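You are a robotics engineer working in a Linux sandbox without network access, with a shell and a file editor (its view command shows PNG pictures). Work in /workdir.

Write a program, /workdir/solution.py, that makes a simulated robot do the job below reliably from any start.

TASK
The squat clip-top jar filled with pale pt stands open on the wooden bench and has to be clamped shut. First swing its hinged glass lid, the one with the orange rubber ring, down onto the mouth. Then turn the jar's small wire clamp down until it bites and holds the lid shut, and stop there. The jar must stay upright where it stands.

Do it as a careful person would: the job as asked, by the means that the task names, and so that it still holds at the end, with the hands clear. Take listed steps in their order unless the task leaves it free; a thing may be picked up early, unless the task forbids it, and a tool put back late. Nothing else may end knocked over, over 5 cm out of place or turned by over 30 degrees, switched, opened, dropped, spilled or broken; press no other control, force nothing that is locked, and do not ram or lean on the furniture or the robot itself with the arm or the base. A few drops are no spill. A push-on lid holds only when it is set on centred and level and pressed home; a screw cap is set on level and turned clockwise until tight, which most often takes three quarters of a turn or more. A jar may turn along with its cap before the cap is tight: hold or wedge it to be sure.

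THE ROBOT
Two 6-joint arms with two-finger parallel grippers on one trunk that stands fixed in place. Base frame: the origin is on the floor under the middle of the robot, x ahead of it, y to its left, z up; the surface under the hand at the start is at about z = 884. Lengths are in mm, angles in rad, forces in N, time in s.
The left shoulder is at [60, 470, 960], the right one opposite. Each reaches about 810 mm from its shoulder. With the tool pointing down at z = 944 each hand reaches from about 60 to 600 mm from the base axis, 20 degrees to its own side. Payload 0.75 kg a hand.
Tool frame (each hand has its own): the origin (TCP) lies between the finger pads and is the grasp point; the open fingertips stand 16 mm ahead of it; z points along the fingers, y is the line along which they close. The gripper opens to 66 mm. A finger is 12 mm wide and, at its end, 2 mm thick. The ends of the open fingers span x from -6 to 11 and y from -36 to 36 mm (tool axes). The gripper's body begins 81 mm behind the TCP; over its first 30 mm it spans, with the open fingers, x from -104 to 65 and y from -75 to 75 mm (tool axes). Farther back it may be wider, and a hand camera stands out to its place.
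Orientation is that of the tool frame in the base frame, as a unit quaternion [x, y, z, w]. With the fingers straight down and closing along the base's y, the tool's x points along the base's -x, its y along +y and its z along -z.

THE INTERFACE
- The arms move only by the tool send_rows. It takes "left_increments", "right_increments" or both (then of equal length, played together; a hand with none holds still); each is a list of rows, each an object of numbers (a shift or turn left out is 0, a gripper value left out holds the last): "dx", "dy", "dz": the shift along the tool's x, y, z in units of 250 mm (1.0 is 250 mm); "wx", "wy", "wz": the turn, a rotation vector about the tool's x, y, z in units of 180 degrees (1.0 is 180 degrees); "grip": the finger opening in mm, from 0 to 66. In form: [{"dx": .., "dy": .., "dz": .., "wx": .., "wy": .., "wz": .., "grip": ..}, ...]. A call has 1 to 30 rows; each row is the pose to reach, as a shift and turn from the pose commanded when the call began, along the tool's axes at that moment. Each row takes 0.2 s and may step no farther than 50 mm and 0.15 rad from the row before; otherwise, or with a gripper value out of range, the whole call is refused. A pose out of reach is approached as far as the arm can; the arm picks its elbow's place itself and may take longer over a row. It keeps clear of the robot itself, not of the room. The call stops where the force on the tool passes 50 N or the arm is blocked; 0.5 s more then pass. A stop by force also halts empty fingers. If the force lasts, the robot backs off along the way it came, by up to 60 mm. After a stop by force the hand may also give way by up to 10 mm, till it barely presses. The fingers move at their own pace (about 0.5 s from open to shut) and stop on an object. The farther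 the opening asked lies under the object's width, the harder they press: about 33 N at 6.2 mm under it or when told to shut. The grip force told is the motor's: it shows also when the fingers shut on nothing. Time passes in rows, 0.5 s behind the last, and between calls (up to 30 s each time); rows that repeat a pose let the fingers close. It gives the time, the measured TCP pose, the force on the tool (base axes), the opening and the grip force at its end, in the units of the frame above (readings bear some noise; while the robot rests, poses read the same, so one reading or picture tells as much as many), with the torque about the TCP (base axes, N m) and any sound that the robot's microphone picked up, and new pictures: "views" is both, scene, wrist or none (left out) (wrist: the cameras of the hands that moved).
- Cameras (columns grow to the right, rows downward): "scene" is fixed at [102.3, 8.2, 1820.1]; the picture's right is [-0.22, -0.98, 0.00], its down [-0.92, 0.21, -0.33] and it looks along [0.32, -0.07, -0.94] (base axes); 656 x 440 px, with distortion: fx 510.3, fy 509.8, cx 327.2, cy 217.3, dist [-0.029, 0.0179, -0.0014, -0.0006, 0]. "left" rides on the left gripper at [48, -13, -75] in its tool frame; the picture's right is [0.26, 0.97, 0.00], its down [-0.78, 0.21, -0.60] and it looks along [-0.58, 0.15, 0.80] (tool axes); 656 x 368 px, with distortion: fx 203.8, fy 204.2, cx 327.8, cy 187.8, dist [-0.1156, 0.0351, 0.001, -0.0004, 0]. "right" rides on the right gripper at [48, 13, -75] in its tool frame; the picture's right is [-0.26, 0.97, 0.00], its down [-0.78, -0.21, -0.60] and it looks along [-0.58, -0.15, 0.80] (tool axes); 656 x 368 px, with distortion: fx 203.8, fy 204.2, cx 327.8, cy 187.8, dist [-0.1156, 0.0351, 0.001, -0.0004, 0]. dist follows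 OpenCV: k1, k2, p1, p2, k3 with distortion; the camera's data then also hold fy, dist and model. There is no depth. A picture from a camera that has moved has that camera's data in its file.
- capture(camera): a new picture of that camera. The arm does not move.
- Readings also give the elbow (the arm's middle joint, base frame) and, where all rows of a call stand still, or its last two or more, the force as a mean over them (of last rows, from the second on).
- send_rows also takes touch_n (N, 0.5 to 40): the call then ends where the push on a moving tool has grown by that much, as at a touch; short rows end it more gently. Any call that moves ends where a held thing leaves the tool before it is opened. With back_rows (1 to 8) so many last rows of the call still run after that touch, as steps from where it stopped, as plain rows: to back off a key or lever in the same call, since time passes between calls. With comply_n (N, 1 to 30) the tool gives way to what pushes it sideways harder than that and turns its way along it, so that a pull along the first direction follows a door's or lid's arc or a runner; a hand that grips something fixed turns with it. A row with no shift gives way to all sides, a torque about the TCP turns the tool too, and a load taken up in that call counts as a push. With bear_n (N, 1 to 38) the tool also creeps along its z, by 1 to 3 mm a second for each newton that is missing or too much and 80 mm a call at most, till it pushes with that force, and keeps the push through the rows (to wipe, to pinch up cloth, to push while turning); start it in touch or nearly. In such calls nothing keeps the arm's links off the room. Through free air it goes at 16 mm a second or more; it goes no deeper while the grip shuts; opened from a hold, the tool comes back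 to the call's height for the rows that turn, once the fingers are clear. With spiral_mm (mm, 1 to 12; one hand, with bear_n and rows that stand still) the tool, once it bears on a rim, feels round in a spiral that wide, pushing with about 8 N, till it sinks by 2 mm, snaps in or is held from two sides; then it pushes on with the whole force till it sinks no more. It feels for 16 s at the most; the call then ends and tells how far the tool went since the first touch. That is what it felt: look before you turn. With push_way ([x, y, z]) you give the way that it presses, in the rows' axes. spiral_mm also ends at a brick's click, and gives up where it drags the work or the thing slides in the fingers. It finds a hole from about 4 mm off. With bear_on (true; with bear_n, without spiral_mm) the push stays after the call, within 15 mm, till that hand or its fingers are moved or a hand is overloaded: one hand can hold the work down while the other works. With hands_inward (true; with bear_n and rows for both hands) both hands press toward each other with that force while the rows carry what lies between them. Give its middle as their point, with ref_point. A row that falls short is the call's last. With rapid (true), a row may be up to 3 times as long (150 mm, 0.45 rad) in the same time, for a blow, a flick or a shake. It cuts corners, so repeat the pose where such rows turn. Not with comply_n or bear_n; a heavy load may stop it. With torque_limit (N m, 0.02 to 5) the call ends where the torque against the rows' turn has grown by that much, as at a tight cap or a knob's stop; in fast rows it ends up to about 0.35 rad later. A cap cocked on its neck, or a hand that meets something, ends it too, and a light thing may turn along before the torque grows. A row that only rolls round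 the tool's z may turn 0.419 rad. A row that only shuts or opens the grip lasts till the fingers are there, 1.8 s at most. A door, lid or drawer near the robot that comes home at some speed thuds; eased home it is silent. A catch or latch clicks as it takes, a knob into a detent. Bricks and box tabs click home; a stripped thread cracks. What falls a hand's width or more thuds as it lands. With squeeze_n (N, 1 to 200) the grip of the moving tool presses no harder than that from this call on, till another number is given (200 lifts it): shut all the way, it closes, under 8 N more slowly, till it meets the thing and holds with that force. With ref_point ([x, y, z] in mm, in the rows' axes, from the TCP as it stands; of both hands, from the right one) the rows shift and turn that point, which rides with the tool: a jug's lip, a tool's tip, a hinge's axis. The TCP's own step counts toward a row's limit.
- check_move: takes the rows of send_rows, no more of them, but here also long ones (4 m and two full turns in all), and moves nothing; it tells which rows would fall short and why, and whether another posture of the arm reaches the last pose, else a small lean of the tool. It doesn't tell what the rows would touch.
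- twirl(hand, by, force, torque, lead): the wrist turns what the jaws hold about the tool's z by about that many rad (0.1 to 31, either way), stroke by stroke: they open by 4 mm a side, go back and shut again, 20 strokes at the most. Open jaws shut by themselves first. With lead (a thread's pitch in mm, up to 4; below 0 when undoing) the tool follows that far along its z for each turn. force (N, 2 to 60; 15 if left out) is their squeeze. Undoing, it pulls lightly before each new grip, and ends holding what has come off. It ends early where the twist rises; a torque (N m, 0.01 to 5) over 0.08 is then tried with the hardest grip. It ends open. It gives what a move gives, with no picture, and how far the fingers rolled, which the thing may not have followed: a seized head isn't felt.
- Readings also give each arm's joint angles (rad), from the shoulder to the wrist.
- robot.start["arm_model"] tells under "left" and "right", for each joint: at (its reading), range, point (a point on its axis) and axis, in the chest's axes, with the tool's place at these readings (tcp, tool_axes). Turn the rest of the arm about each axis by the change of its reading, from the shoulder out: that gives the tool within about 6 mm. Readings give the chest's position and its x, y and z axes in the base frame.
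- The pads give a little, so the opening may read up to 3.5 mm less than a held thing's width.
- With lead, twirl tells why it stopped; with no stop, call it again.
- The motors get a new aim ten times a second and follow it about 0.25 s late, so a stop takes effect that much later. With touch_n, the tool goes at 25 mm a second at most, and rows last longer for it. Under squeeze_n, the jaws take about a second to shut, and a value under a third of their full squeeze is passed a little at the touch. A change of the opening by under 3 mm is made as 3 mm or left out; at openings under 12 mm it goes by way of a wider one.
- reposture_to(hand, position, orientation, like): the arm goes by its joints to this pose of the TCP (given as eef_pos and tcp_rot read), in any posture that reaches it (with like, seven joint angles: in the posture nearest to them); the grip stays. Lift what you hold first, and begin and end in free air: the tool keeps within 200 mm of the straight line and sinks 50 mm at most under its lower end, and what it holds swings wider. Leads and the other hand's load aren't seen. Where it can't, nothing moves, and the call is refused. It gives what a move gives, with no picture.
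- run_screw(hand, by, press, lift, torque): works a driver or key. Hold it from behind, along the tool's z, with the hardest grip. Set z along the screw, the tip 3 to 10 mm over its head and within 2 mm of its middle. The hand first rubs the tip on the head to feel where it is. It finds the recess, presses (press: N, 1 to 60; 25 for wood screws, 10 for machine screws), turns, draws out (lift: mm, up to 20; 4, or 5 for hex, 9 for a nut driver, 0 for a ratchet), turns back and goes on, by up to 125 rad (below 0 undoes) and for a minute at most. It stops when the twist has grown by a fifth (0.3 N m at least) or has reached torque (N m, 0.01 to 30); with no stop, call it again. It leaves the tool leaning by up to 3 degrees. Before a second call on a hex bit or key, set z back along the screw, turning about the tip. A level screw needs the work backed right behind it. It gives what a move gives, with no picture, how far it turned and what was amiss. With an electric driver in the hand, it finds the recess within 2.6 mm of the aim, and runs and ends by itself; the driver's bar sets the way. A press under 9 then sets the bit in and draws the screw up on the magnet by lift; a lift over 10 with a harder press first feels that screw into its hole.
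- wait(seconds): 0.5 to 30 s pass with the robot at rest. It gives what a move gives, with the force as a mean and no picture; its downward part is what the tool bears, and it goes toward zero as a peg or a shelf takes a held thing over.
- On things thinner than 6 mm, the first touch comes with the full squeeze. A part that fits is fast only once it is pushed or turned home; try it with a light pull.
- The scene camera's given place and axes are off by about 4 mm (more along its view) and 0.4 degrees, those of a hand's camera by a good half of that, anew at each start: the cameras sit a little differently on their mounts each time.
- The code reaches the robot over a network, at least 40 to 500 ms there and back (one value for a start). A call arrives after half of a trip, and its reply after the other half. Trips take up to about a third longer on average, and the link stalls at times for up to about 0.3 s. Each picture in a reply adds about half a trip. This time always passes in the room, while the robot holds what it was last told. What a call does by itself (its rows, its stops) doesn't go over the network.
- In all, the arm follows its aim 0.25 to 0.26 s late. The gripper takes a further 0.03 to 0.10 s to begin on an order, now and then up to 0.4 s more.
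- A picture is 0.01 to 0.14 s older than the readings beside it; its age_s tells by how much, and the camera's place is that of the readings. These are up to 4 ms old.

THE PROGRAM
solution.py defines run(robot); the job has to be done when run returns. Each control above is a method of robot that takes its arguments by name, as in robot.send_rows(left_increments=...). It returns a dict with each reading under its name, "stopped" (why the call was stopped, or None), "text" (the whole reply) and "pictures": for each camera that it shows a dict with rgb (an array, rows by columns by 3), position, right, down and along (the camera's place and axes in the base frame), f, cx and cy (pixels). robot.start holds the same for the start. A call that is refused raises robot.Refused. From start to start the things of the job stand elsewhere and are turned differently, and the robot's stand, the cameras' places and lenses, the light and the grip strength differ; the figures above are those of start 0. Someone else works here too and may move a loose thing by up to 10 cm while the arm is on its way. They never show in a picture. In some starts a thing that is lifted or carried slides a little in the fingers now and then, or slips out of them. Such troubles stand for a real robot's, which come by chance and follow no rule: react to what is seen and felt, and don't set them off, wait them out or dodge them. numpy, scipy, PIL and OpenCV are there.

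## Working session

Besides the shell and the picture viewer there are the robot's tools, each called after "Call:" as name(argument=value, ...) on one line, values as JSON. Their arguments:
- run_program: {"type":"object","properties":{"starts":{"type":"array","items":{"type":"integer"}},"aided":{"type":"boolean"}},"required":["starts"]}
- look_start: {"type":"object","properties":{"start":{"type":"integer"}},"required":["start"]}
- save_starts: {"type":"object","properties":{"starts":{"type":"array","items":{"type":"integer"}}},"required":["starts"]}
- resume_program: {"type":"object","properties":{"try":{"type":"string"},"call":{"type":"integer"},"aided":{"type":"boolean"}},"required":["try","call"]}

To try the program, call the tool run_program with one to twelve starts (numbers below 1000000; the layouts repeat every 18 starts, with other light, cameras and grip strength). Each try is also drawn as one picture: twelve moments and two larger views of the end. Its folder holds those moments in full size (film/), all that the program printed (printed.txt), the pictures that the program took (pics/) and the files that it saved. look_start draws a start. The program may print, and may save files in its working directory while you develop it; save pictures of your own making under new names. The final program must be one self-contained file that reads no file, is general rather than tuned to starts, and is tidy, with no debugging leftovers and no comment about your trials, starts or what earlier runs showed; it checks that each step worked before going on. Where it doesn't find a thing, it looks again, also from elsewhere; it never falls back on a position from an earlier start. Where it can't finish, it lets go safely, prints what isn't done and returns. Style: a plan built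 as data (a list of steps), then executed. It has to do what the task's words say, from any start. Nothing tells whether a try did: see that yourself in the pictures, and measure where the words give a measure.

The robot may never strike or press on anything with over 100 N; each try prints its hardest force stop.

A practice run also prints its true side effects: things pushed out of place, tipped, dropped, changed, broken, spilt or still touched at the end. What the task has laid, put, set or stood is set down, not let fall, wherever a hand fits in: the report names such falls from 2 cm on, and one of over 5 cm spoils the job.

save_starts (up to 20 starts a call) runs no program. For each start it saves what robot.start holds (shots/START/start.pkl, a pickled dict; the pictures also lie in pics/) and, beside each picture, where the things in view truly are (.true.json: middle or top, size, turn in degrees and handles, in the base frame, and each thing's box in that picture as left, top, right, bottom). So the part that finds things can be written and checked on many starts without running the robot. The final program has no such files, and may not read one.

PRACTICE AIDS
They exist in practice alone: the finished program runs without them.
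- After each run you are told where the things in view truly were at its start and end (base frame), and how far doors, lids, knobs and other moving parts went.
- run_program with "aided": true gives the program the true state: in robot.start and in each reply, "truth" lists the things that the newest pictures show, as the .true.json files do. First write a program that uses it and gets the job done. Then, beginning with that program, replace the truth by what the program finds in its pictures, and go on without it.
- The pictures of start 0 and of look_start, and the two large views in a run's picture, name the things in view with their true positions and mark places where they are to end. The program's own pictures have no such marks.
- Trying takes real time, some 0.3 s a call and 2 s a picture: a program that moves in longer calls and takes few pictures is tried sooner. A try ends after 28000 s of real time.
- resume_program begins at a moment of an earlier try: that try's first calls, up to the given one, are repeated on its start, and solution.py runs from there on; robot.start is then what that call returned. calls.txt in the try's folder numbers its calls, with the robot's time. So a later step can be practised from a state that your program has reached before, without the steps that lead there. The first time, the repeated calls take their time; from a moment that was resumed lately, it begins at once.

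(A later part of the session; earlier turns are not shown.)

Call:
run_program(starts=[16,17,18,19,23,26], aided=true)

```text
start 16: the program ran to its end; ended at 126 s after 56 calls; force stops 0; side effects: none; picture: runs/024_start16/film.png
truly, at the start (base frame, mm): clip jar lid middle [353.0, -113.0, 997.0], turned to 125.0 degrees (shut 0.0, open 125.0); clip jar clamp middle [467.0, -10.0, 941.0], turned to 80.0 degrees (shut 0.0, open 80.0); pork pate clip jar middle [416.0, -57.0, 915.0], turned 132.0 degrees; tomato middle [348.0, -393.0, 900.0], turned -124.0 degrees; tomato middle [415.0, -374.0, 901.0], turned -95.0 degrees; crown cap middle [539.0, 220.0, 879.0], turned -177.0 degrees; crown cap middle [537.0, 257.0, 879.0], turned -177.0 degrees; crown cap dish middle [557.0, 240.0, 882.0], turned -177.0 degrees; crown cap middle [576.0, 223.0, 879.0], turned -177.0 degrees; tomato middle [479.0, -401.0, 901.0], turned 14.0 degrees; tomato middle [357.0, -467.0, 900.0], turned 7.0 degrees; crown cap middle [574.0, 260.0, 879.0], turned -177.0 degrees; tomato middle [424.0, -443.0, 900.0], turned 173.0 degrees; cherry stoner plunger middle [709.0, 119.0, 1128.0], slid to -0.0 (shut 0.0, open 58.0); stoned cherry dish middle [624.0, 114.0, 891.0], turned -177.0 degrees; kernel bowl middle [586.0, -269.0, 895.0], turned -177.0 degrees
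truly, at the end (base frame, mm): clip jar lid middle [417.0, -53.0, 966.0], turned to -0.0 degrees (shut 0.0, open 125.0); clip jar clamp middle [456.0, -19.0, 924.0], turned to -0.0 degrees (shut 0.0, open 80.0); tomato middle [348.0, -393.0, 900.0], turned -124.0 degrees; tomato middle [415.0, -374.0, 901.0], turned -95.0 degrees; tomato middle [357.0, -467.0, 900.0], turned 7.0 degrees; tomato middle [424.0, -443.0, 900.0], turned 173.0 degrees; tomato middle [348.0, -537.0, 901.0], turned -173.0 degrees; tomato middle [479.0, -401.0, 901.0], turned 14.0 degrees; tomato middle [411.0, -510.0, 901.0], turned -54.0 degrees; tomato tray middle [415.0, -510.0, 898.0], turned -87.0 degrees; tomato middle [485.0, -499.0, 901.0], turned 55.0 degrees; tomato middle [411.0, -579.0, 901.0], turned 118.0 degrees; juice bottle middle [556.0, 510.0, 985.0], turned -161.0 degrees; crown cap middle [537.0, 257.0, 879.0], turned -177.0 degrees; tomato middle [480.0, -572.0, 902.0], turned -170.0 degrees; crown cap middle [539.0, 220.0, 879.0], turned -177.0 degrees
truly, parts that move: clip jar lid turns from 0 (shut) to 125 (open) degrees: 125 at the start, -0 to 125 on the way, -0 at the end; clip jar clamp turns from 0 (shut) to 80 (open) degrees: 80 at the start, -0 to 80 on the way, -0 at the end; cherry stoner plunger slides from 0 (shut) to 58 (open) mm: -0 at the start, -0 to -0 on the way, -0 at the end; walnut cracker lever turns from 0 (shut) to 77 (open) degrees: -0 at the start, -0 to -0 on the way, -0 at the end
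Done: the lid is shut and the clamp has clicked home.

start 17: the program ran to its end; ended at 124 s after 55 calls; force stops 0; side effects: none; picture: runs/024_start17/film.png
truly, at the start (base frame, mm): clip jar lid middle [504.0, -51.0, 1007.0], turned to 125.0 degrees (shut 0.0, open 125.0); clip jar clamp middle [562.0, 91.0, 952.0], turned to 80.0 degrees (shut 0.0, open 80.0); tomato middle [428.0, -550.0, 911.0], turned 116.0 degrees; tomato middle [394.0, -442.0, 911.0], turned -175.0 degrees; wiping cloth middle [468.0, -687.0, 885.0], its own corners [[551.0, -586.0, 883.0], [373.0, -589.0, 883.0], [372.0, -787.0, 883.0], [570.0, -782.0, 883.0]], 97% lying open; tomato middle [456.0, -487.0, 911.0], turned 116.0 degrees; tomato middle [535.0, -551.0, 911.0], turned 162.0 degrees; tomato middle [459.0, -418.0, 911.0], turned -57.0 degrees; tomato middle [525.0, -482.0, 912.0], turned -172.0 degrees; tomato middle [406.0, -373.0, 910.0], turned 4.0 degrees; pork pate clip jar middle [536.0, 26.0, 925.0], turned 158.0 degrees; tomato tray middle [463.0, -417.0, 908.0], turned -89.0 degrees; tomato middle [532.0, -410.0, 911.0], turned 53.0 degrees; tomato middle [474.0, -351.0, 910.0], turned 171.0 degrees; tomato middle [400.0, -298.0, 910.0], turned -127.0 degrees
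truly, at the end (base frame, mm): clip jar lid middle [538.0, 27.0, 976.0], turned to -0.0 degrees (shut 0.0, open 125.0); clip jar clamp middle [557.0, 75.0, 934.0], turned to -0.0 degrees (shut 0.0, open 80.0); tomato middle [400.0, -298.0, 910.0], turned -127.0 degrees; tomato middle [406.0, -373.0, 910.0], turned 4.0 degrees; tomato middle [394.0, -442.0, 911.0], turned -175.0 degrees; tomato middle [459.0, -418.0, 911.0], turned -57.0 degrees; tomato middle [474.0, -351.0, 910.0], turned 171.0 degrees; tomato middle [468.0, -282.0, 911.0], turned -97.0 degrees; tomato tray middle [463.0, -417.0, 908.0], turned -89.0 degrees; tomato middle [456.0, -487.0, 911.0], turned 116.0 degrees; tomato middle [428.0, -550.0, 911.0], turned 116.0 degrees; tomato middle [530.0, -311.0, 911.0], turned 12.0 degrees; tomato middle [532.0, -410.0, 911.0], turned 53.0 degrees; tomato middle [525.0, -482.0, 912.0], turned -172.0 degrees; tomato middle [535.0, -551.0, 911.0], turned 162.0 degrees; crown cap middle [614.0, 344.0, 889.0], turned -179.0 degrees
truly, parts that move: clip jar lid turns from 0 (shut) to 125 (open) degrees: 125 at the start, -0 to 125 on the way, -0 at the end; clip jar clamp turns from 0 (shut) to 80 (open) degrees: 80 at the start, -0 to 80 on the way, -0 at the end; cherry stoner plunger slides from 0 (shut) to 58 (open) mm: -0 at the start, -0 to -0 on the way, -0 at the end; walnut cracker lever turns from 0 (shut) to 77 (open) degrees: -0 at the start, -0 to -0 on the way, -0 at the end; tomato mill crank turns from 0 (shut) to 360 (open) degrees: -0 at the start, -0 to -0 on the way, -0 at the end
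Done: the lid is shut and the clamp has clicked home.

start 18: the program ran to its end; ended at 115 s after 55 calls; force stops 0; side effects: none; picture: runs/024_start18/film.png
truly, at the start (base frame, mm): clip jar lid middle [465.0, -146.0, 1008.0], turned to 125.0 degrees (shut 0.0, open 125.0); clip jar clamp middle [375.0, -22.0, 953.0], turned to 80.0 degrees (shut 0.0, open 80.0); tomato middle [357.0, -619.0, 912.0], turned 117.0 degrees; tomato middle [322.0, -511.0, 912.0], turned -174.0 degrees; juice bottle middle [555.0, 531.0, 996.0], turned -162.0 degrees; tomato middle [384.0, -555.0, 912.0], turned 117.0 degrees; wiping cloth middle [399.0, -755.0, 886.0], its own corners [[481.0, -652.0, 884.0], [303.0, -658.0, 884.0], [305.0, -857.0, 884.0], [503.0, -848.0, 884.0]], 97% lying open; tomato middle [465.0, -618.0, 912.0], turned 163.0 degrees; tomato middle [386.0, -486.0, 913.0], turned -56.0 degrees; tomato middle [453.0, -550.0, 913.0], turned -171.0 degrees; tomato middle [333.0, -442.0, 911.0], turned 5.0 degrees; tomato tray middle [390.0, -485.0, 909.0], turned -88.0 degrees; tomato middle [460.0, -477.0, 912.0], turned 54.0 degrees; crown capper ram middle [690.0, 386.0, 1213.0], slid to -0.0 (shut 0.0, open 42.0); tomato middle [401.0, -419.0, 911.0], turned 172.0 degrees; tomato middle [326.0, -367.0, 911.0], turned -126.0 degrees
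truly, at the end (base frame, mm): clip jar lid middle [417.0, -74.0, 977.0], turned to -0.0 degrees (shut 0.0, open 125.0); clip jar clamp middle [387.0, -33.0, 935.0], turned to -0.0 degrees (shut 0.0, open 80.0); tomato middle [323.0, -374.0, 911.0], turned -125.0 degrees; tomato middle [389.0, -356.0, 912.0], turned -95.0 degrees; tomato middle [330.0, -448.0, 911.0], turned 6.0 degrees; tomato middle [398.0, -425.0, 911.0], turned 172.0 degrees; tomato middle [320.0, -518.0, 912.0], turned -174.0 degrees; tomato middle [453.0, -383.0, 912.0], turned 13.0 degrees; tomato middle [384.0, -492.0, 913.0], turned -55.0 degrees; tomato tray middle [388.0, -492.0, 909.0], turned -87.0 degrees; tomato middle [457.0, -482.0, 912.0], turned 54.0 degrees; tomato middle [383.0, -561.0, 912.0], turned 117.0 degrees; tomato middle [451.0, -555.0, 914.0], turned -171.0 degrees; crown cap middle [530.0, 279.0, 891.0], turned -178.0 degrees; tomato middle [356.0, -625.0, 912.0], turned 118.0 degrees; pork pate clip jar middle [417.0, -74.0, 926.0], turned -144.0 degrees
truly, parts that move: clip jar lid turns from 0 (shut) to 125 (open) degrees: 125 at the start, -0 to 125 on the way, -0 at the end; clip jar clamp turns from 0 (shut) to 80 (open) degrees: 80 at the start, 0 to 80 on the way, -0 at the end; crown capper ram slides from 0 (shut) to 42 (open) mm: -0 at the start, -0 to -0 on the way, -0 at the end; cherry stoner plunger slides from 0 (shut) to 58 (open) mm: -0 at the start, -0 to -0 on the way, -0 at the end; tomato mill crank turns from 0 (shut) to 360 (open) degrees: -0 at the start, -0 to -0 on the way, -0 at the end; walnut cracker lever turns from 0 (shut) to 77 (open) degrees: -0 at the start, -0 to -0 on the way, -0 at the end
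Done: the lid is shut and the clamp has clicked home.

start 19: the program ran to its end; ended at 326 s after 117 calls; force stops 0; side effects: none; picture: runs/024_start19/film.png
truly, at the start (base frame, mm): clip jar lid middle [429.0, -6.0, 995.0], turned to 125.0 degrees (shut 0.0, open 125.0); clip jar clamp middle [569.0, -69.0, 940.0], turned to 80.0 degrees (shut 0.0, open 80.0); tomato middle [415.0, -315.0, 898.0], turned -121.0 degrees; pork pate clip jar middle [506.0, -40.0, 913.0], turned 66.0 degrees; juice bottle middle [568.0, 600.0, 983.0], turned -157.0 degrees; tomato middle [480.0, -292.0, 899.0], turned -91.0 degrees; tomato middle [428.0, -388.0, 898.0], turned 10.0 degrees; crown cap middle [565.0, 346.0, 878.0], turned -173.0 degrees; tomato middle [493.0, -360.0, 899.0], turned 176.0 degrees; crown capper ram middle [715.0, 466.0, 1200.0], slid to -0.0 (shut 0.0, open 42.0); crown cap middle [569.0, 309.0, 878.0], turned -173.0 degrees; tomato middle [545.0, -314.0, 900.0], turned 17.0 degrees; crown cap dish middle [585.0, 330.0, 880.0], turned -173.0 degrees; crown cap middle [601.0, 350.0, 878.0], turned -173.0 degrees; crown cap middle [606.0, 313.0, 878.0], turned -173.0 degrees; tomato middle [422.0, -458.0, 900.0], turned -169.0 degrees
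truly, at the end (base frame, mm): clip jar lid middle [449.0, -52.0, 1007.0], turned to 72.4 degrees (shut 0.0, open 125.0); clip jar clamp middle [559.0, -43.0, 940.0], turned to 79.8 degrees (shut 0.0, open 80.0); tomato middle [415.0, -315.0, 898.0], turned -121.0 degrees; tomato middle [428.0, -388.0, 898.0], turned 10.0 degrees; tomato middle [422.0, -458.0, 900.0], turned -169.0 degrees; tomato middle [480.0, -292.0, 899.0], turned -91.0 degrees; tomato middle [493.0, -360.0, 899.0], turned 176.0 degrees; tomato middle [484.0, -428.0, 900.0], turned -51.0 degrees; tomato tray middle [488.0, -427.0, 896.0], turned -83.0 degrees; tomato middle [488.0, -497.0, 899.0], turned 122.0 degrees; tomato middle [545.0, -314.0, 900.0], turned 17.0 degrees; tomato middle [557.0, -413.0, 900.0], turned 58.0 degrees; tomato middle [467.0, -563.0, 899.0], turned 122.0 degrees; tomato middle [556.0, -486.0, 901.0], turned -167.0 degrees; crown cap middle [565.0, 346.0, 878.0], turned -173.0 degrees; crown cap middle [569.0, 309.0, 878.0], turned -173.0 degrees
truly, parts that move: clip jar lid turns from 0 (shut) to 125 (open) degrees: 125 at the start, 72.4 to 125 on the way, 72.4 at the end; clip jar clamp turns from 0 (shut) to 80 (open) degrees: 80 at the start, 79.8 to 80 on the way, 79.8 at the end; crown capper ram slides from 0 (shut) to 42 (open) mm: -0 at the start, -0 to -0 on the way, -0 at the end; cherry stoner plunger slides from 0 (shut) to 58 (open) mm: -0 at the start, -0 to -0 on the way, -0 at the end; walnut cracker lever turns from 0 (shut) to 77 (open) degrees: -0 at the start, -0 to -0 on the way, -0 at the end; tomato mill crank turns from 0 (shut) to 360 (open) degrees: -0 at the start, -0 to -0 on the way, -0 at the end
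Letting go, could not swing the lid shut: its check failed.
Letting go, could not swing the lid shut: its check failed.
Letting go, could not swing the lid shut: its check failed.
Letting go, could not swing the lid shut: its check failed.
Letting go, could not swing the lid shut: its check failed.
Not done: could not swing the lid shut: its check failed.

start 23: the program ran to its end; ended at 121 s after 57 calls; force stops 0; side effects: none; picture: runs/024_start23/film.png
truly, at the start (base frame, mm): clip jar lid middle [480.0, -252.0, 998.0], turned to 125.0 degrees (shut 0.0, open 125.0); clip jar clamp middle [347.0, -175.0, 943.0], turned to 80.0 degrees (shut 0.0, open 80.0); tomato middle [338.0, -393.0, 901.0], turned -131.0 degrees; tomato middle [339.0, -468.0, 902.0], turned 0.0 degrees; tomato middle [406.0, -382.0, 903.0], turned -101.0 degrees; tomato middle [408.0, -451.0, 902.0], turned 167.0 degrees; tomato middle [322.0, -536.0, 903.0], turned -179.0 degrees; tomato middle [388.0, -517.0, 903.0], turned -61.0 degrees; pork pate clip jar middle [408.0, -210.0, 916.0], turned -120.0 degrees; tomato middle [467.0, -415.0, 903.0], turned 8.0 degrees; tomato tray middle [392.0, -516.0, 899.0], turned -93.0 degrees; tomato middle [462.0, -514.0, 903.0], turned 49.0 degrees; tomato middle [380.0, -585.0, 902.0], turned 112.0 degrees; tomato middle [449.0, -586.0, 904.0], turned -176.0 degrees; tomato middle [348.0, -647.0, 902.0], turned 112.0 degrees; juice bottle middle [644.0, 482.0, 986.0], turned -167.0 degrees
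truly, at the end (base frame, mm): clip jar lid middle [408.0, -210.0, 967.0], turned to -0.0 degrees (shut 0.0, open 125.0); clip jar clamp middle [363.0, -184.0, 925.0], turned to -0.0 degrees (shut 0.0, open 80.0); tomato middle [338.0, -393.0, 901.0], turned -131.0 degrees; tomato middle [406.0, -382.0, 903.0], turned -101.0 degrees; tomato middle [339.0, -468.0, 902.0], turned 0.0 degrees; tomato middle [408.0, -451.0, 902.0], turned 167.0 degrees; pork pate clip jar middle [408.0, -210.0, 916.0], turned -119.0 degrees; tomato middle [322.0, -536.0, 903.0], turned -179.0 degrees; tomato middle [467.0, -415.0, 903.0], turned 8.0 degrees; tomato middle [388.0, -517.0, 903.0], turned -61.0 degrees; tomato tray middle [392.0, -516.0, 899.0], turned -93.0 degrees; tomato middle [462.0, -514.0, 903.0], turned 49.0 degrees; tomato middle [380.0, -585.0, 902.0], turned 112.0 degrees; tomato middle [449.0, -586.0, 904.0], turned -176.0 degrees; tomato middle [348.0, -647.0, 902.0], turned 112.0 degrees; kernel bowl middle [588.0, -296.0, 897.0], turned 177.0 degrees
truly, parts that move: clip jar lid turns from 0 (shut) to 125 (open) degrees: 125 at the start, -0 to 125 on the way, -0 at the end; clip jar clamp turns from 0 (shut) to 80 (open) degrees: 80 at the start, -0 to 80 on the way, -0 at the end; tomato mill crank turns from 0 (shut) to 360 (open) degrees: -0 at the start, -0 to -0 on the way, -0 at the end
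Done: the lid is shut and the clamp has clicked home.

start 26: the program ran to its end; ended at 118 s after 53 calls; force stops 0; side effects: none; picture: runs/024_start26/film.png
truly, at the start (base frame, mm): clip jar lid middle [491.0, 46.0, 998.0], turned to 125.0 degrees (shut 0.0, open 125.0); clip jar clamp middle [625.0, 119.0, 943.0], turned to 80.0 degrees (shut 0.0, open 80.0); tomato middle [356.0, -471.0, 902.0], turned 110.0 degrees; tomato middle [390.0, -411.0, 902.0], turned 110.0 degrees; tomato middle [334.0, -360.0, 902.0], turned 179.0 degrees; tomato middle [463.0, -482.0, 902.0], turned 156.0 degrees; tomato middle [401.0, -342.0, 902.0], turned -63.0 degrees; tomato middle [459.0, -413.0, 903.0], turned -178.0 degrees; tomato middle [353.0, -292.0, 901.0], turned -2.0 degrees; tomato tray middle [405.0, -342.0, 899.0], turned -95.0 degrees; wiping cloth middle [382.0, -611.0, 876.0], its own corners [[475.0, -519.0, 874.0], [298.0, -504.0, 874.0], [276.0, -701.0, 874.0], [474.0, -716.0, 874.0]], 97% lying open; tomato middle [475.0, -342.0, 902.0], turned 47.0 degrees; tomato middle [423.0, -277.0, 901.0], turned 165.0 degrees; tomato middle [355.0, -217.0, 901.0], turned -133.0 degrees; tomato middle [424.0, -208.0, 902.0], turned -103.0 degrees; tomato middle [483.0, -243.0, 902.0], turned 6.0 degrees
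truly, at the end (base frame, mm): clip jar lid middle [565.0, 87.0, 967.0], turned to -0.0 degrees (shut 0.0, open 125.0); clip jar clamp middle [611.0, 112.0, 925.0], turned to -0.0 degrees (shut 0.0, open 80.0); tomato middle [334.0, -360.0, 902.0], turned 179.0 degrees; tomato middle [353.0, -292.0, 901.0], turned -2.0 degrees; tomato middle [401.0, -342.0, 902.0], turned -63.0 degrees; tomato middle [390.0, -411.0, 902.0], turned 110.0 degrees; tomato middle [355.0, -217.0, 901.0], turned -133.0 degrees; tomato middle [356.0, -471.0, 902.0], turned 110.0 degrees; tomato tray middle [405.0, -342.0, 899.0], turned -95.0 degrees; tomato middle [423.0, -277.0, 901.0], turned 165.0 degrees; tomato middle [459.0, -413.0, 903.0], turned -178.0 degrees; tomato middle [424.0, -208.0, 902.0], turned -103.0 degrees; tomato middle [475.0, -342.0, 902.0], turned 47.0 degrees; tomato middle [483.0, -243.0, 902.0], turned 6.0 degrees; tomato middle [463.0, -482.0, 902.0], turned 156.0 degrees; wiping cloth middle [382.0, -611.0, 876.0], its own corners [[475.0, -519.0, 874.0], [298.0, -504.0, 874.0], [276.0, -701.0, 874.0], [474.0, -716.0, 874.0]], 97% lying open
truly, parts that move: clip jar lid turns from 0 (shut) to 125 (open) degrees: 125 at the start, -0 to 125 on the way, -0 at the end; clip jar clamp turns from 0 (shut) to 80 (open) degrees: 80 at the start, -0 to 80 on the way, -0 at the end; walnut cracker lever turns from 0 (shut) to 77 (open) degrees: -0 at the start, -0 to -0 on the way, -0 at the end; tomato mill crank turns from 0 (shut) to 360 (open) degrees: -0 at the start, -0 to -0 on the way, -0 at the end; cherry stoner plunger slides from 0 (shut) to 58 (open) mm: -0 at the start, -0 to -0 on the way, -0 at the end
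Done: the lid is shut and the clamp has clicked home.
```

```bash
cd /workdir && ls && wc -l src/* && cat src/a_head.py src/b_jar.py src/c_see.py
```

```text
aided.py
base.py
calib.py
cam.py
data.py
dbg.py
ed.py
exp.py
fit0.py
fz.py
lg.sh
mock.py
off.pkl
pics
plog.py
runs
see.py
sheet.py
shots
solution.py
src
start0
t1.py
t10.py
t2.py
t3.py
t4.py
t5.py
t6.py
t7.py
t8.py
t9.py
tr.py
tri.py
   47 src/a_head.py
   61 src/b_jar.py
  174 src/c_see.py
   88 src/d_kin.py
   78 src/e_hand.py
  170 src/f_plan.py
  346 src/g_job.py
  964 total
"""Shut a clip-top jar with two arms.

One hand swings the glass lid over until it settles on the mouth.  Then one hand holds the
lid down, which also keeps the jar in place, while the other turns the wire clamp down until
it clicks.  Lengths are in mm, angles in rad and forces in N.
"""
import itertools
from dataclasses import dataclass, replace
from functools import cached_property

import cv2
import numpy as np
from scipy import ndimage
from scipy.spatial.transform import Rotation

X, Y, UP = np.eye(3)
SIDES = ("left", "right")


class Trouble(Exception):
    """A step did not have the effect that it should have."""


def turn(axis, angle):
    """Rotation matrices about one axis, for an angle or an array of angles."""
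    k = np.cross(np.eye(3), axis / np.linalg.norm(axis))
    angle = np.asarray(angle, float)[..., None, None]
    return np.eye(3) + np.sin(angle) * k + (1 - np.cos(angle)) * (k @ k)


def apply(rot, vector):
    return (rot @ np.asarray(vector)[..., None])[..., 0]


def back(rot):
    return np.swapaxes(rot, -1, -2)


def length(vector):
    return np.linalg.norm(vector, axis=-1)


def angle_about(axis, a, b):
    """The turn about the axis that takes direction a towards direction b."""
    return np.arctan2(np.cross(a, b) @ axis, np.sum(a * b, -1) - (a @ axis) * (b @ axis))


# ---------------------------------------------------------------------------- the jar
# Jar frame: origin in the middle of the mouth, x from the hinge to the clamp, z up.

JAR_RADIUS, JAR_HEIGHT, LID_TOP = 45.0, 85.0, 18.0
HINGE, PIVOT = np.array([-50.0, 0, 2]), np.array([50.0, 0, -14])
LID_OPEN, CLAMP_OPEN = np.radians(125), np.radians(80)
LEVER_MIDDLE, LEVER_HALF = np.array([52.0, 0, -33.5]), np.array([2.0, 10, 19.5])
CLUTTER_HEIGHT = 55.0


def cylinder_gap(points, radius, low, high):
    side = length(points[..., :2]) - radius
    end = np.abs(points[..., 2] - (low + high) / 2) - (high - low) / 2
    return np.where((side > 0) & (end > 0), np.hypot(side, end), np.maximum(side, end))


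@dataclass(frozen=True)
class Jar:
    """Where the jar stands and how far its lid and its clamp are open."""
    mouth: np.ndarray
    yaw: float
    lid: float = LID_OPEN
    clamp: float = CLAMP_OPEN
    size: float = 1.0

    def frame(self, part):
        """Origin and axes of "body", "lid" or "clamp"; all three agree on a shut jar."""
        pivot, angle = {"body": (HINGE, 0), "lid": (HINGE, self.lid), "clamp": (PIVOT, self.clamp)}[part]
        stand, swing = turn(UP, self.yaw), turn(-Y, angle)
        return self.mouth + self.size * stand @ (pivot - swing @ pivot), stand @ swing

    def place(self, part, points):
        origin, axes = self.frame(part)
        return origin + self.size * np.asarray(points, float) @ axes.T

    def local(self, part, points):
        origin, axes = self.frame(part)
        return (points - origin) @ axes / self.size

    def gap(self, points, parts=("body", "lid", "clamp")):
        """Distance from each point to the nearest of the parts."""
        shapes = {
            "body": lambda p: cylinder_gap(p, JAR_RADIUS, -JAR_HEIGHT, 0),
            "lid": lambda p: cylinder_gap(p, JAR_RADIUS + 2, 0, LID_TOP),
            "clamp": lambda p: length(np.maximum(np.abs(p - LEVER_MIDDLE) - LEVER_HALF, 0)),
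        }
        return self.size * np.min([shapes[part](self.local(part, points)) for part in parts], axis=0)

    @property
    def front(self):
        return turn(UP, self.yaw) @ X

    @property
    def is_open(self):
        return self.lid > 0.3

    @property
    def bench(self):
        return self.mouth[2] - self.size * JAR_HEIGHT


# ---------------------------------------------------------------------------- seeing the jar

def circle(radius, height, count):
    angles = np.linspace(0, 2 * np.pi, count + 1)
    return np.stack([radius * np.cos(angles), radius * np.sin(angles), np.full(count + 1, height)], -1)


def disc(width):
    return cv2.getStructuringElement(cv2.MORPH_ELLIPSE, (int(width) | 1,) * 2)


def sample(image, pixels):
    return ndimage.map_coordinates(image, [pixels[..., 1], pixels[..., 0]], order=1, cval=np.nan)


def steps_up_to(limit, step):
    return step * np.arange(-round(limit / step), round(limit / step) + 1)


def bent_wire(corners, count):
    return np.vstack([np.linspace(a, b, count, endpoint=False) for a, b in zip(corners, corners[1:])] + [corners[-1]])


REDNESS = np.float32([1, -0.75, -0.25])
RING_INNER, RING_OUTER, RING_HEIGHT, RING_THICKNESS = 33.0, 44.0, 1.0, 3.0
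RING_MARKS = circle((RING_INNER + RING_OUTER) / 2, RING_HEIGHT, 12)[1:]
LEVER_WIRE = bent_wire(PIVOT + [[0.5, -10.3, 0], [2.3, -8.2, -38.2], [2.3, 8.2, -38.2], [0.5, 10.3, 0]], 10)
# Lines that show in pictures: name, the part that carries the line, and its points.
LINES = [("ring", "lid", circle(RING_OUTER, RING_HEIGHT, 48)),
         ("ring", "lid", circle(RING_INNER, RING_HEIGHT, 36)[::-1]),
         ("pate", "body", circle(41, -24, 36)),
         ("neck", "body", circle(41.8, -13.5, 40)),
         ("neck", "lid", circle(40, 9.8, 24)),
         ("lever", "clamp", LEVER_WIRE)]
LINE_WEIGHTS = {"ring": 0.5, "pate": 0.15, "neck": 0.15, "lever": 0.2}
LINE_NAMES = np.array([name for name, _, points in LINES for _ in points[1:]])


class Picture:
    """A picture and its camera, whose place is only known within `doubt` (mm, rad about `swivel`)."""

    def __init__(self, data, doubt=(4, 0.007), swivel=None):
        self.data, self.position = data, np.array(data["position"], float)
        self.axes = Rotation.from_matrix(np.transpose([data["right"], data["down"], data["along"]])).as_matrix()
        self.doubt, self.swivel = np.repeat(doubt, 3), self.position if swivel is None else swivel
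        colour = cv2.GaussianBlur(np.float32(data["rgb"]), (0, 0), 0.7) + 12
        self.light = np.log(colour).mean(-1)
        self.pale = self.light - np.log(colour) @ REDNESS
        self.red = (np.log(colour + 18) + colour / 80) @ REDNESS

    def project(self, points):
        local = (points - self.position) @ self.axes
        x, y = np.moveaxis(local[..., :2] / np.maximum(local[..., 2:], 1), -1, 0)
        k1, k2, p1, p2, k3 = self.data.get("dist", np.zeros(5))
        r = np.minimum(x * x + y * y, 5)
        gain = 1 + r * (k1 + r * (k2 + r * k3))
        column = self.data["f"] * (x * gain + 2 * p1 * x * y + p2 * (r + 2 * x * x))
        row = self.data.get("fy", self.data["f"]) * (y * gain + 2 * p2 * x * y + p1 * (r + 2 * y * y))
        return np.stack([column + self.data["cx"], row + self.data["cy"]], -1)

    def focus(self, point):
        """Bring out what is as narrow as the ring or the wire would be at that point."""
        self.scale = self.data["f"] / max((point - self.position) @ self.axes[:, 2], 100)
        speck, patch = disc(5 * self.scale + 3), disc(32 * self.scale + 2)
        ground = cv2.morphologyEx(cv2.morphologyEx(self.red, cv2.MORPH_CLOSE, speck), cv2.MORPH_OPEN, patch)
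        self.rubber = np.maximum(self.red - ground, 0)
        self.steel = sum(cv2.morphologyEx(self.light, kind, disc(3 * self.scale + 3))
                         for kind in (cv2.MORPH_TOPHAT, cv2.MORPH_BLACKHAT))

    def votes(self, jars, shifts):
        """A rough match of the ring and the lever with the picture, for each jar and each shift of it."""
        total = 0
        for weight, image, part, points in ((1.0, self.rubber, "lid", RING_MARKS),
                                            (0.4, self.steel, "clamp", LEVER_WIRE[4::4])):
            near, wide = (cv2.GaussianBlur(np.minimum(4 * image, 1), (0, 0), mm * self.scale) for mm in (2, 10))
            seen = [sample(near - wide, self.project(shifts[:, None] + jar.place(part, points))) for jar in jars]
            total = total + weight * np.nan_to_num(seen).mean(-1)
        return total


@dataclass(frozen=True)
class Sighting:
    """The jar as fitted to one picture, with the error of that picture's camera (shift, turn)."""
    picture: Picture
    jar: Jar
    error: np.ndarray
    surprise: float                                          # sum of squares of the fit's changes, in doubts

    def changed(self, by, surprise=0.0):
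        jar = self.jar
        state = np.array([jar.yaw, jar.lid, jar.clamp, jar.size]) + by[3:7]
        return Sighting(self.picture, Jar(jar.mouth + by[:3], *state), self.error + by[7:], self.surprise + surprise)

    def truly(self, point):
        """Where a point that rides with the camera truly is."""
        swivel = self.picture.swivel
        return swivel + self.error[:3] + Rotation.from_rotvec(self.error[3:]).apply(point - swivel)

    def pixels(self, lift=0.0):
        """The two ends of each piece of the lines in the picture."""
        lines = [self.jar.place(part, points + lift * UP) for _, part, points in LINES]
        ends = np.concatenate([np.stack([line[:-1], line[1:]]) for line in lines], 1)
        swivel, rot = self.picture.swivel, Rotation.from_rotvec(self.error[3:]).as_matrix()
        return self.picture.project((ends - swivel - self.error[:3]) @ rot + swivel)

    def probe(self, reach):
        """For each piece: its normal, how far along that the picture shows it, and how clearly."""
        picture, (start, end) = self.picture, self.pixels()
        normal = (end - start)[:, ::-1] * [1, -1] / np.maximum(length(end - start), 1e-6)[:, None]
        steps = np.linspace(-reach, reach, 25)
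        at = lambda image, by: sample(image, (start + end)[:, None] / 2 + (steps + by)[..., None] * normal[:, None])
        face = np.sign(self.jar.local("lid", picture.position)[2] - RING_HEIGHT)
        rim = np.abs(np.sum((self.pixels(RING_THICKNESS / 2)[0] - start) * normal, -1))[:, None]
        width = 1.2 + picture.scale
        ring = (at(picture.rubber, face * (1.2 - rim)) - at(picture.rubber, face * (-1.2 - rim))) / 0.24
        pate = (at(picture.pale, 1.2) - at(picture.pale, -1.2)) / 0.3
        slopes = [at(picture.light, 0) - at(picture.light, side) for side in (-width, width)]
        wire = np.maximum(np.min(slopes, 0), -0.8 * np.max(slopes, 0)) / 0.12
        names = LINE_NAMES[:, None]
        answer = np.nan_to_num(np.select([names == "ring", names == "pate"], [ring, pate], wire))
        answer = ndimage.uniform_filter1d(answer / np.hypot(1, answer / 2), 5, axis=0)
        best = np.argmax(answer * (1 - 0.5 * (steps / reach) ** 2), 1)
        return normal, steps[best], np.clip(answer[np.arange(len(best)), best], 0, 1)

    def support(self):
        """How well the picture bears out each kind of line, from 0 to 1."""
        tolerance = 0.6 + 0.7 * self.picture.scale
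        _, miss, clear = self.probe(3 * tolerance)
        agreement = clear * np.exp(-0.5 * (miss / tolerance) ** 2)
        return {name: agreement[LINE_NAMES == name].mean() for name in LINE_WEIGHTS}

    @cached_property
    def score(self):
        """From 0 to 1, and never much more than the ring's support."""
        support = self.support()
        total = sum(LINE_WEIGHTS[name] * share for name, share in support.items())
        return min(total, support["ring"] + 0.1) - 0.004 * self.surprise

    def fitted(self, first, doubt):
        """Starting from the change `first`, pull the lines onto the picture."""
        change, doubt = first, np.r_[doubt, self.picture.doubt]
        for reach in (7, 5, 4, 3, 2, 2):
            now = self.changed(change)
            normal, miss, clear = now.probe(1.5 + reach * self.picture.scale)
            middle = now.pixels().mean(0)
            slope = np.transpose([np.sum((now.changed(nudge).pixels().mean(0) - middle) * normal, -1) / 0.001
                                  for nudge in 0.001 * np.diag(doubt)])
            step, noise = np.zeros(len(doubt)), 0.5 + 0.25 * reach * self.picture.scale
            for widen in (3, 1.5, 1, 1):
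                weight = 0.5 * clear ** 2 / (noise ** 2 + ((miss - slope @ step) / widen) ** 2)
                step = np.linalg.solve(slope.T * weight @ slope + np.eye(len(doubt)),
                                       slope.T * weight @ miss - change / doubt)
            change = change + step * doubt
        return self.changed(change, np.sum((change / doubt) ** 2))


def find(picture, guesses, doubt, tries):
    """The best sighting within three doubts (x, y, z, yaw, lid, clamp, size) of any of the guesses."""
    picture.focus(guesses[0].mouth)
    slop = picture.doubt[0] + picture.doubt[3] * length(guesses[0].mouth - picture.position)
    xs, ys = (steps_up_to(3 * np.hypot(own, slop), 5) for own in doubt[:2])
    shifts = np.stack(np.meshgrid(xs, ys, 0), -1).reshape(-1, 3)
    turns = steps_up_to(min(3 * np.hypot(doubt[3], picture.doubt[3]), np.pi), 0.12)
    sightings = []
    for guess in guesses:
        votes = picture.votes([replace(guess, yaw=guess.yaw + by) for by in turns], shifts)
        unfitted = Sighting(picture, guess, np.zeros(6), 6 * (guess.clamp - guesses[0].clamp) ** 2)
        for _ in range(tries):
            i, j = np.unravel_index(votes.argmax(), votes.shape)
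            sightings.append(unfitted.fitted(np.r_[shifts[j], turns[i], np.zeros(9)], doubt))
            votes[np.ix_(np.cos(turns - turns[i]) > 0.995, length(shifts - shifts[j]) < 25)] = -np.inf
    return max(sightings, key=lambda sighting: sighting.score)
```

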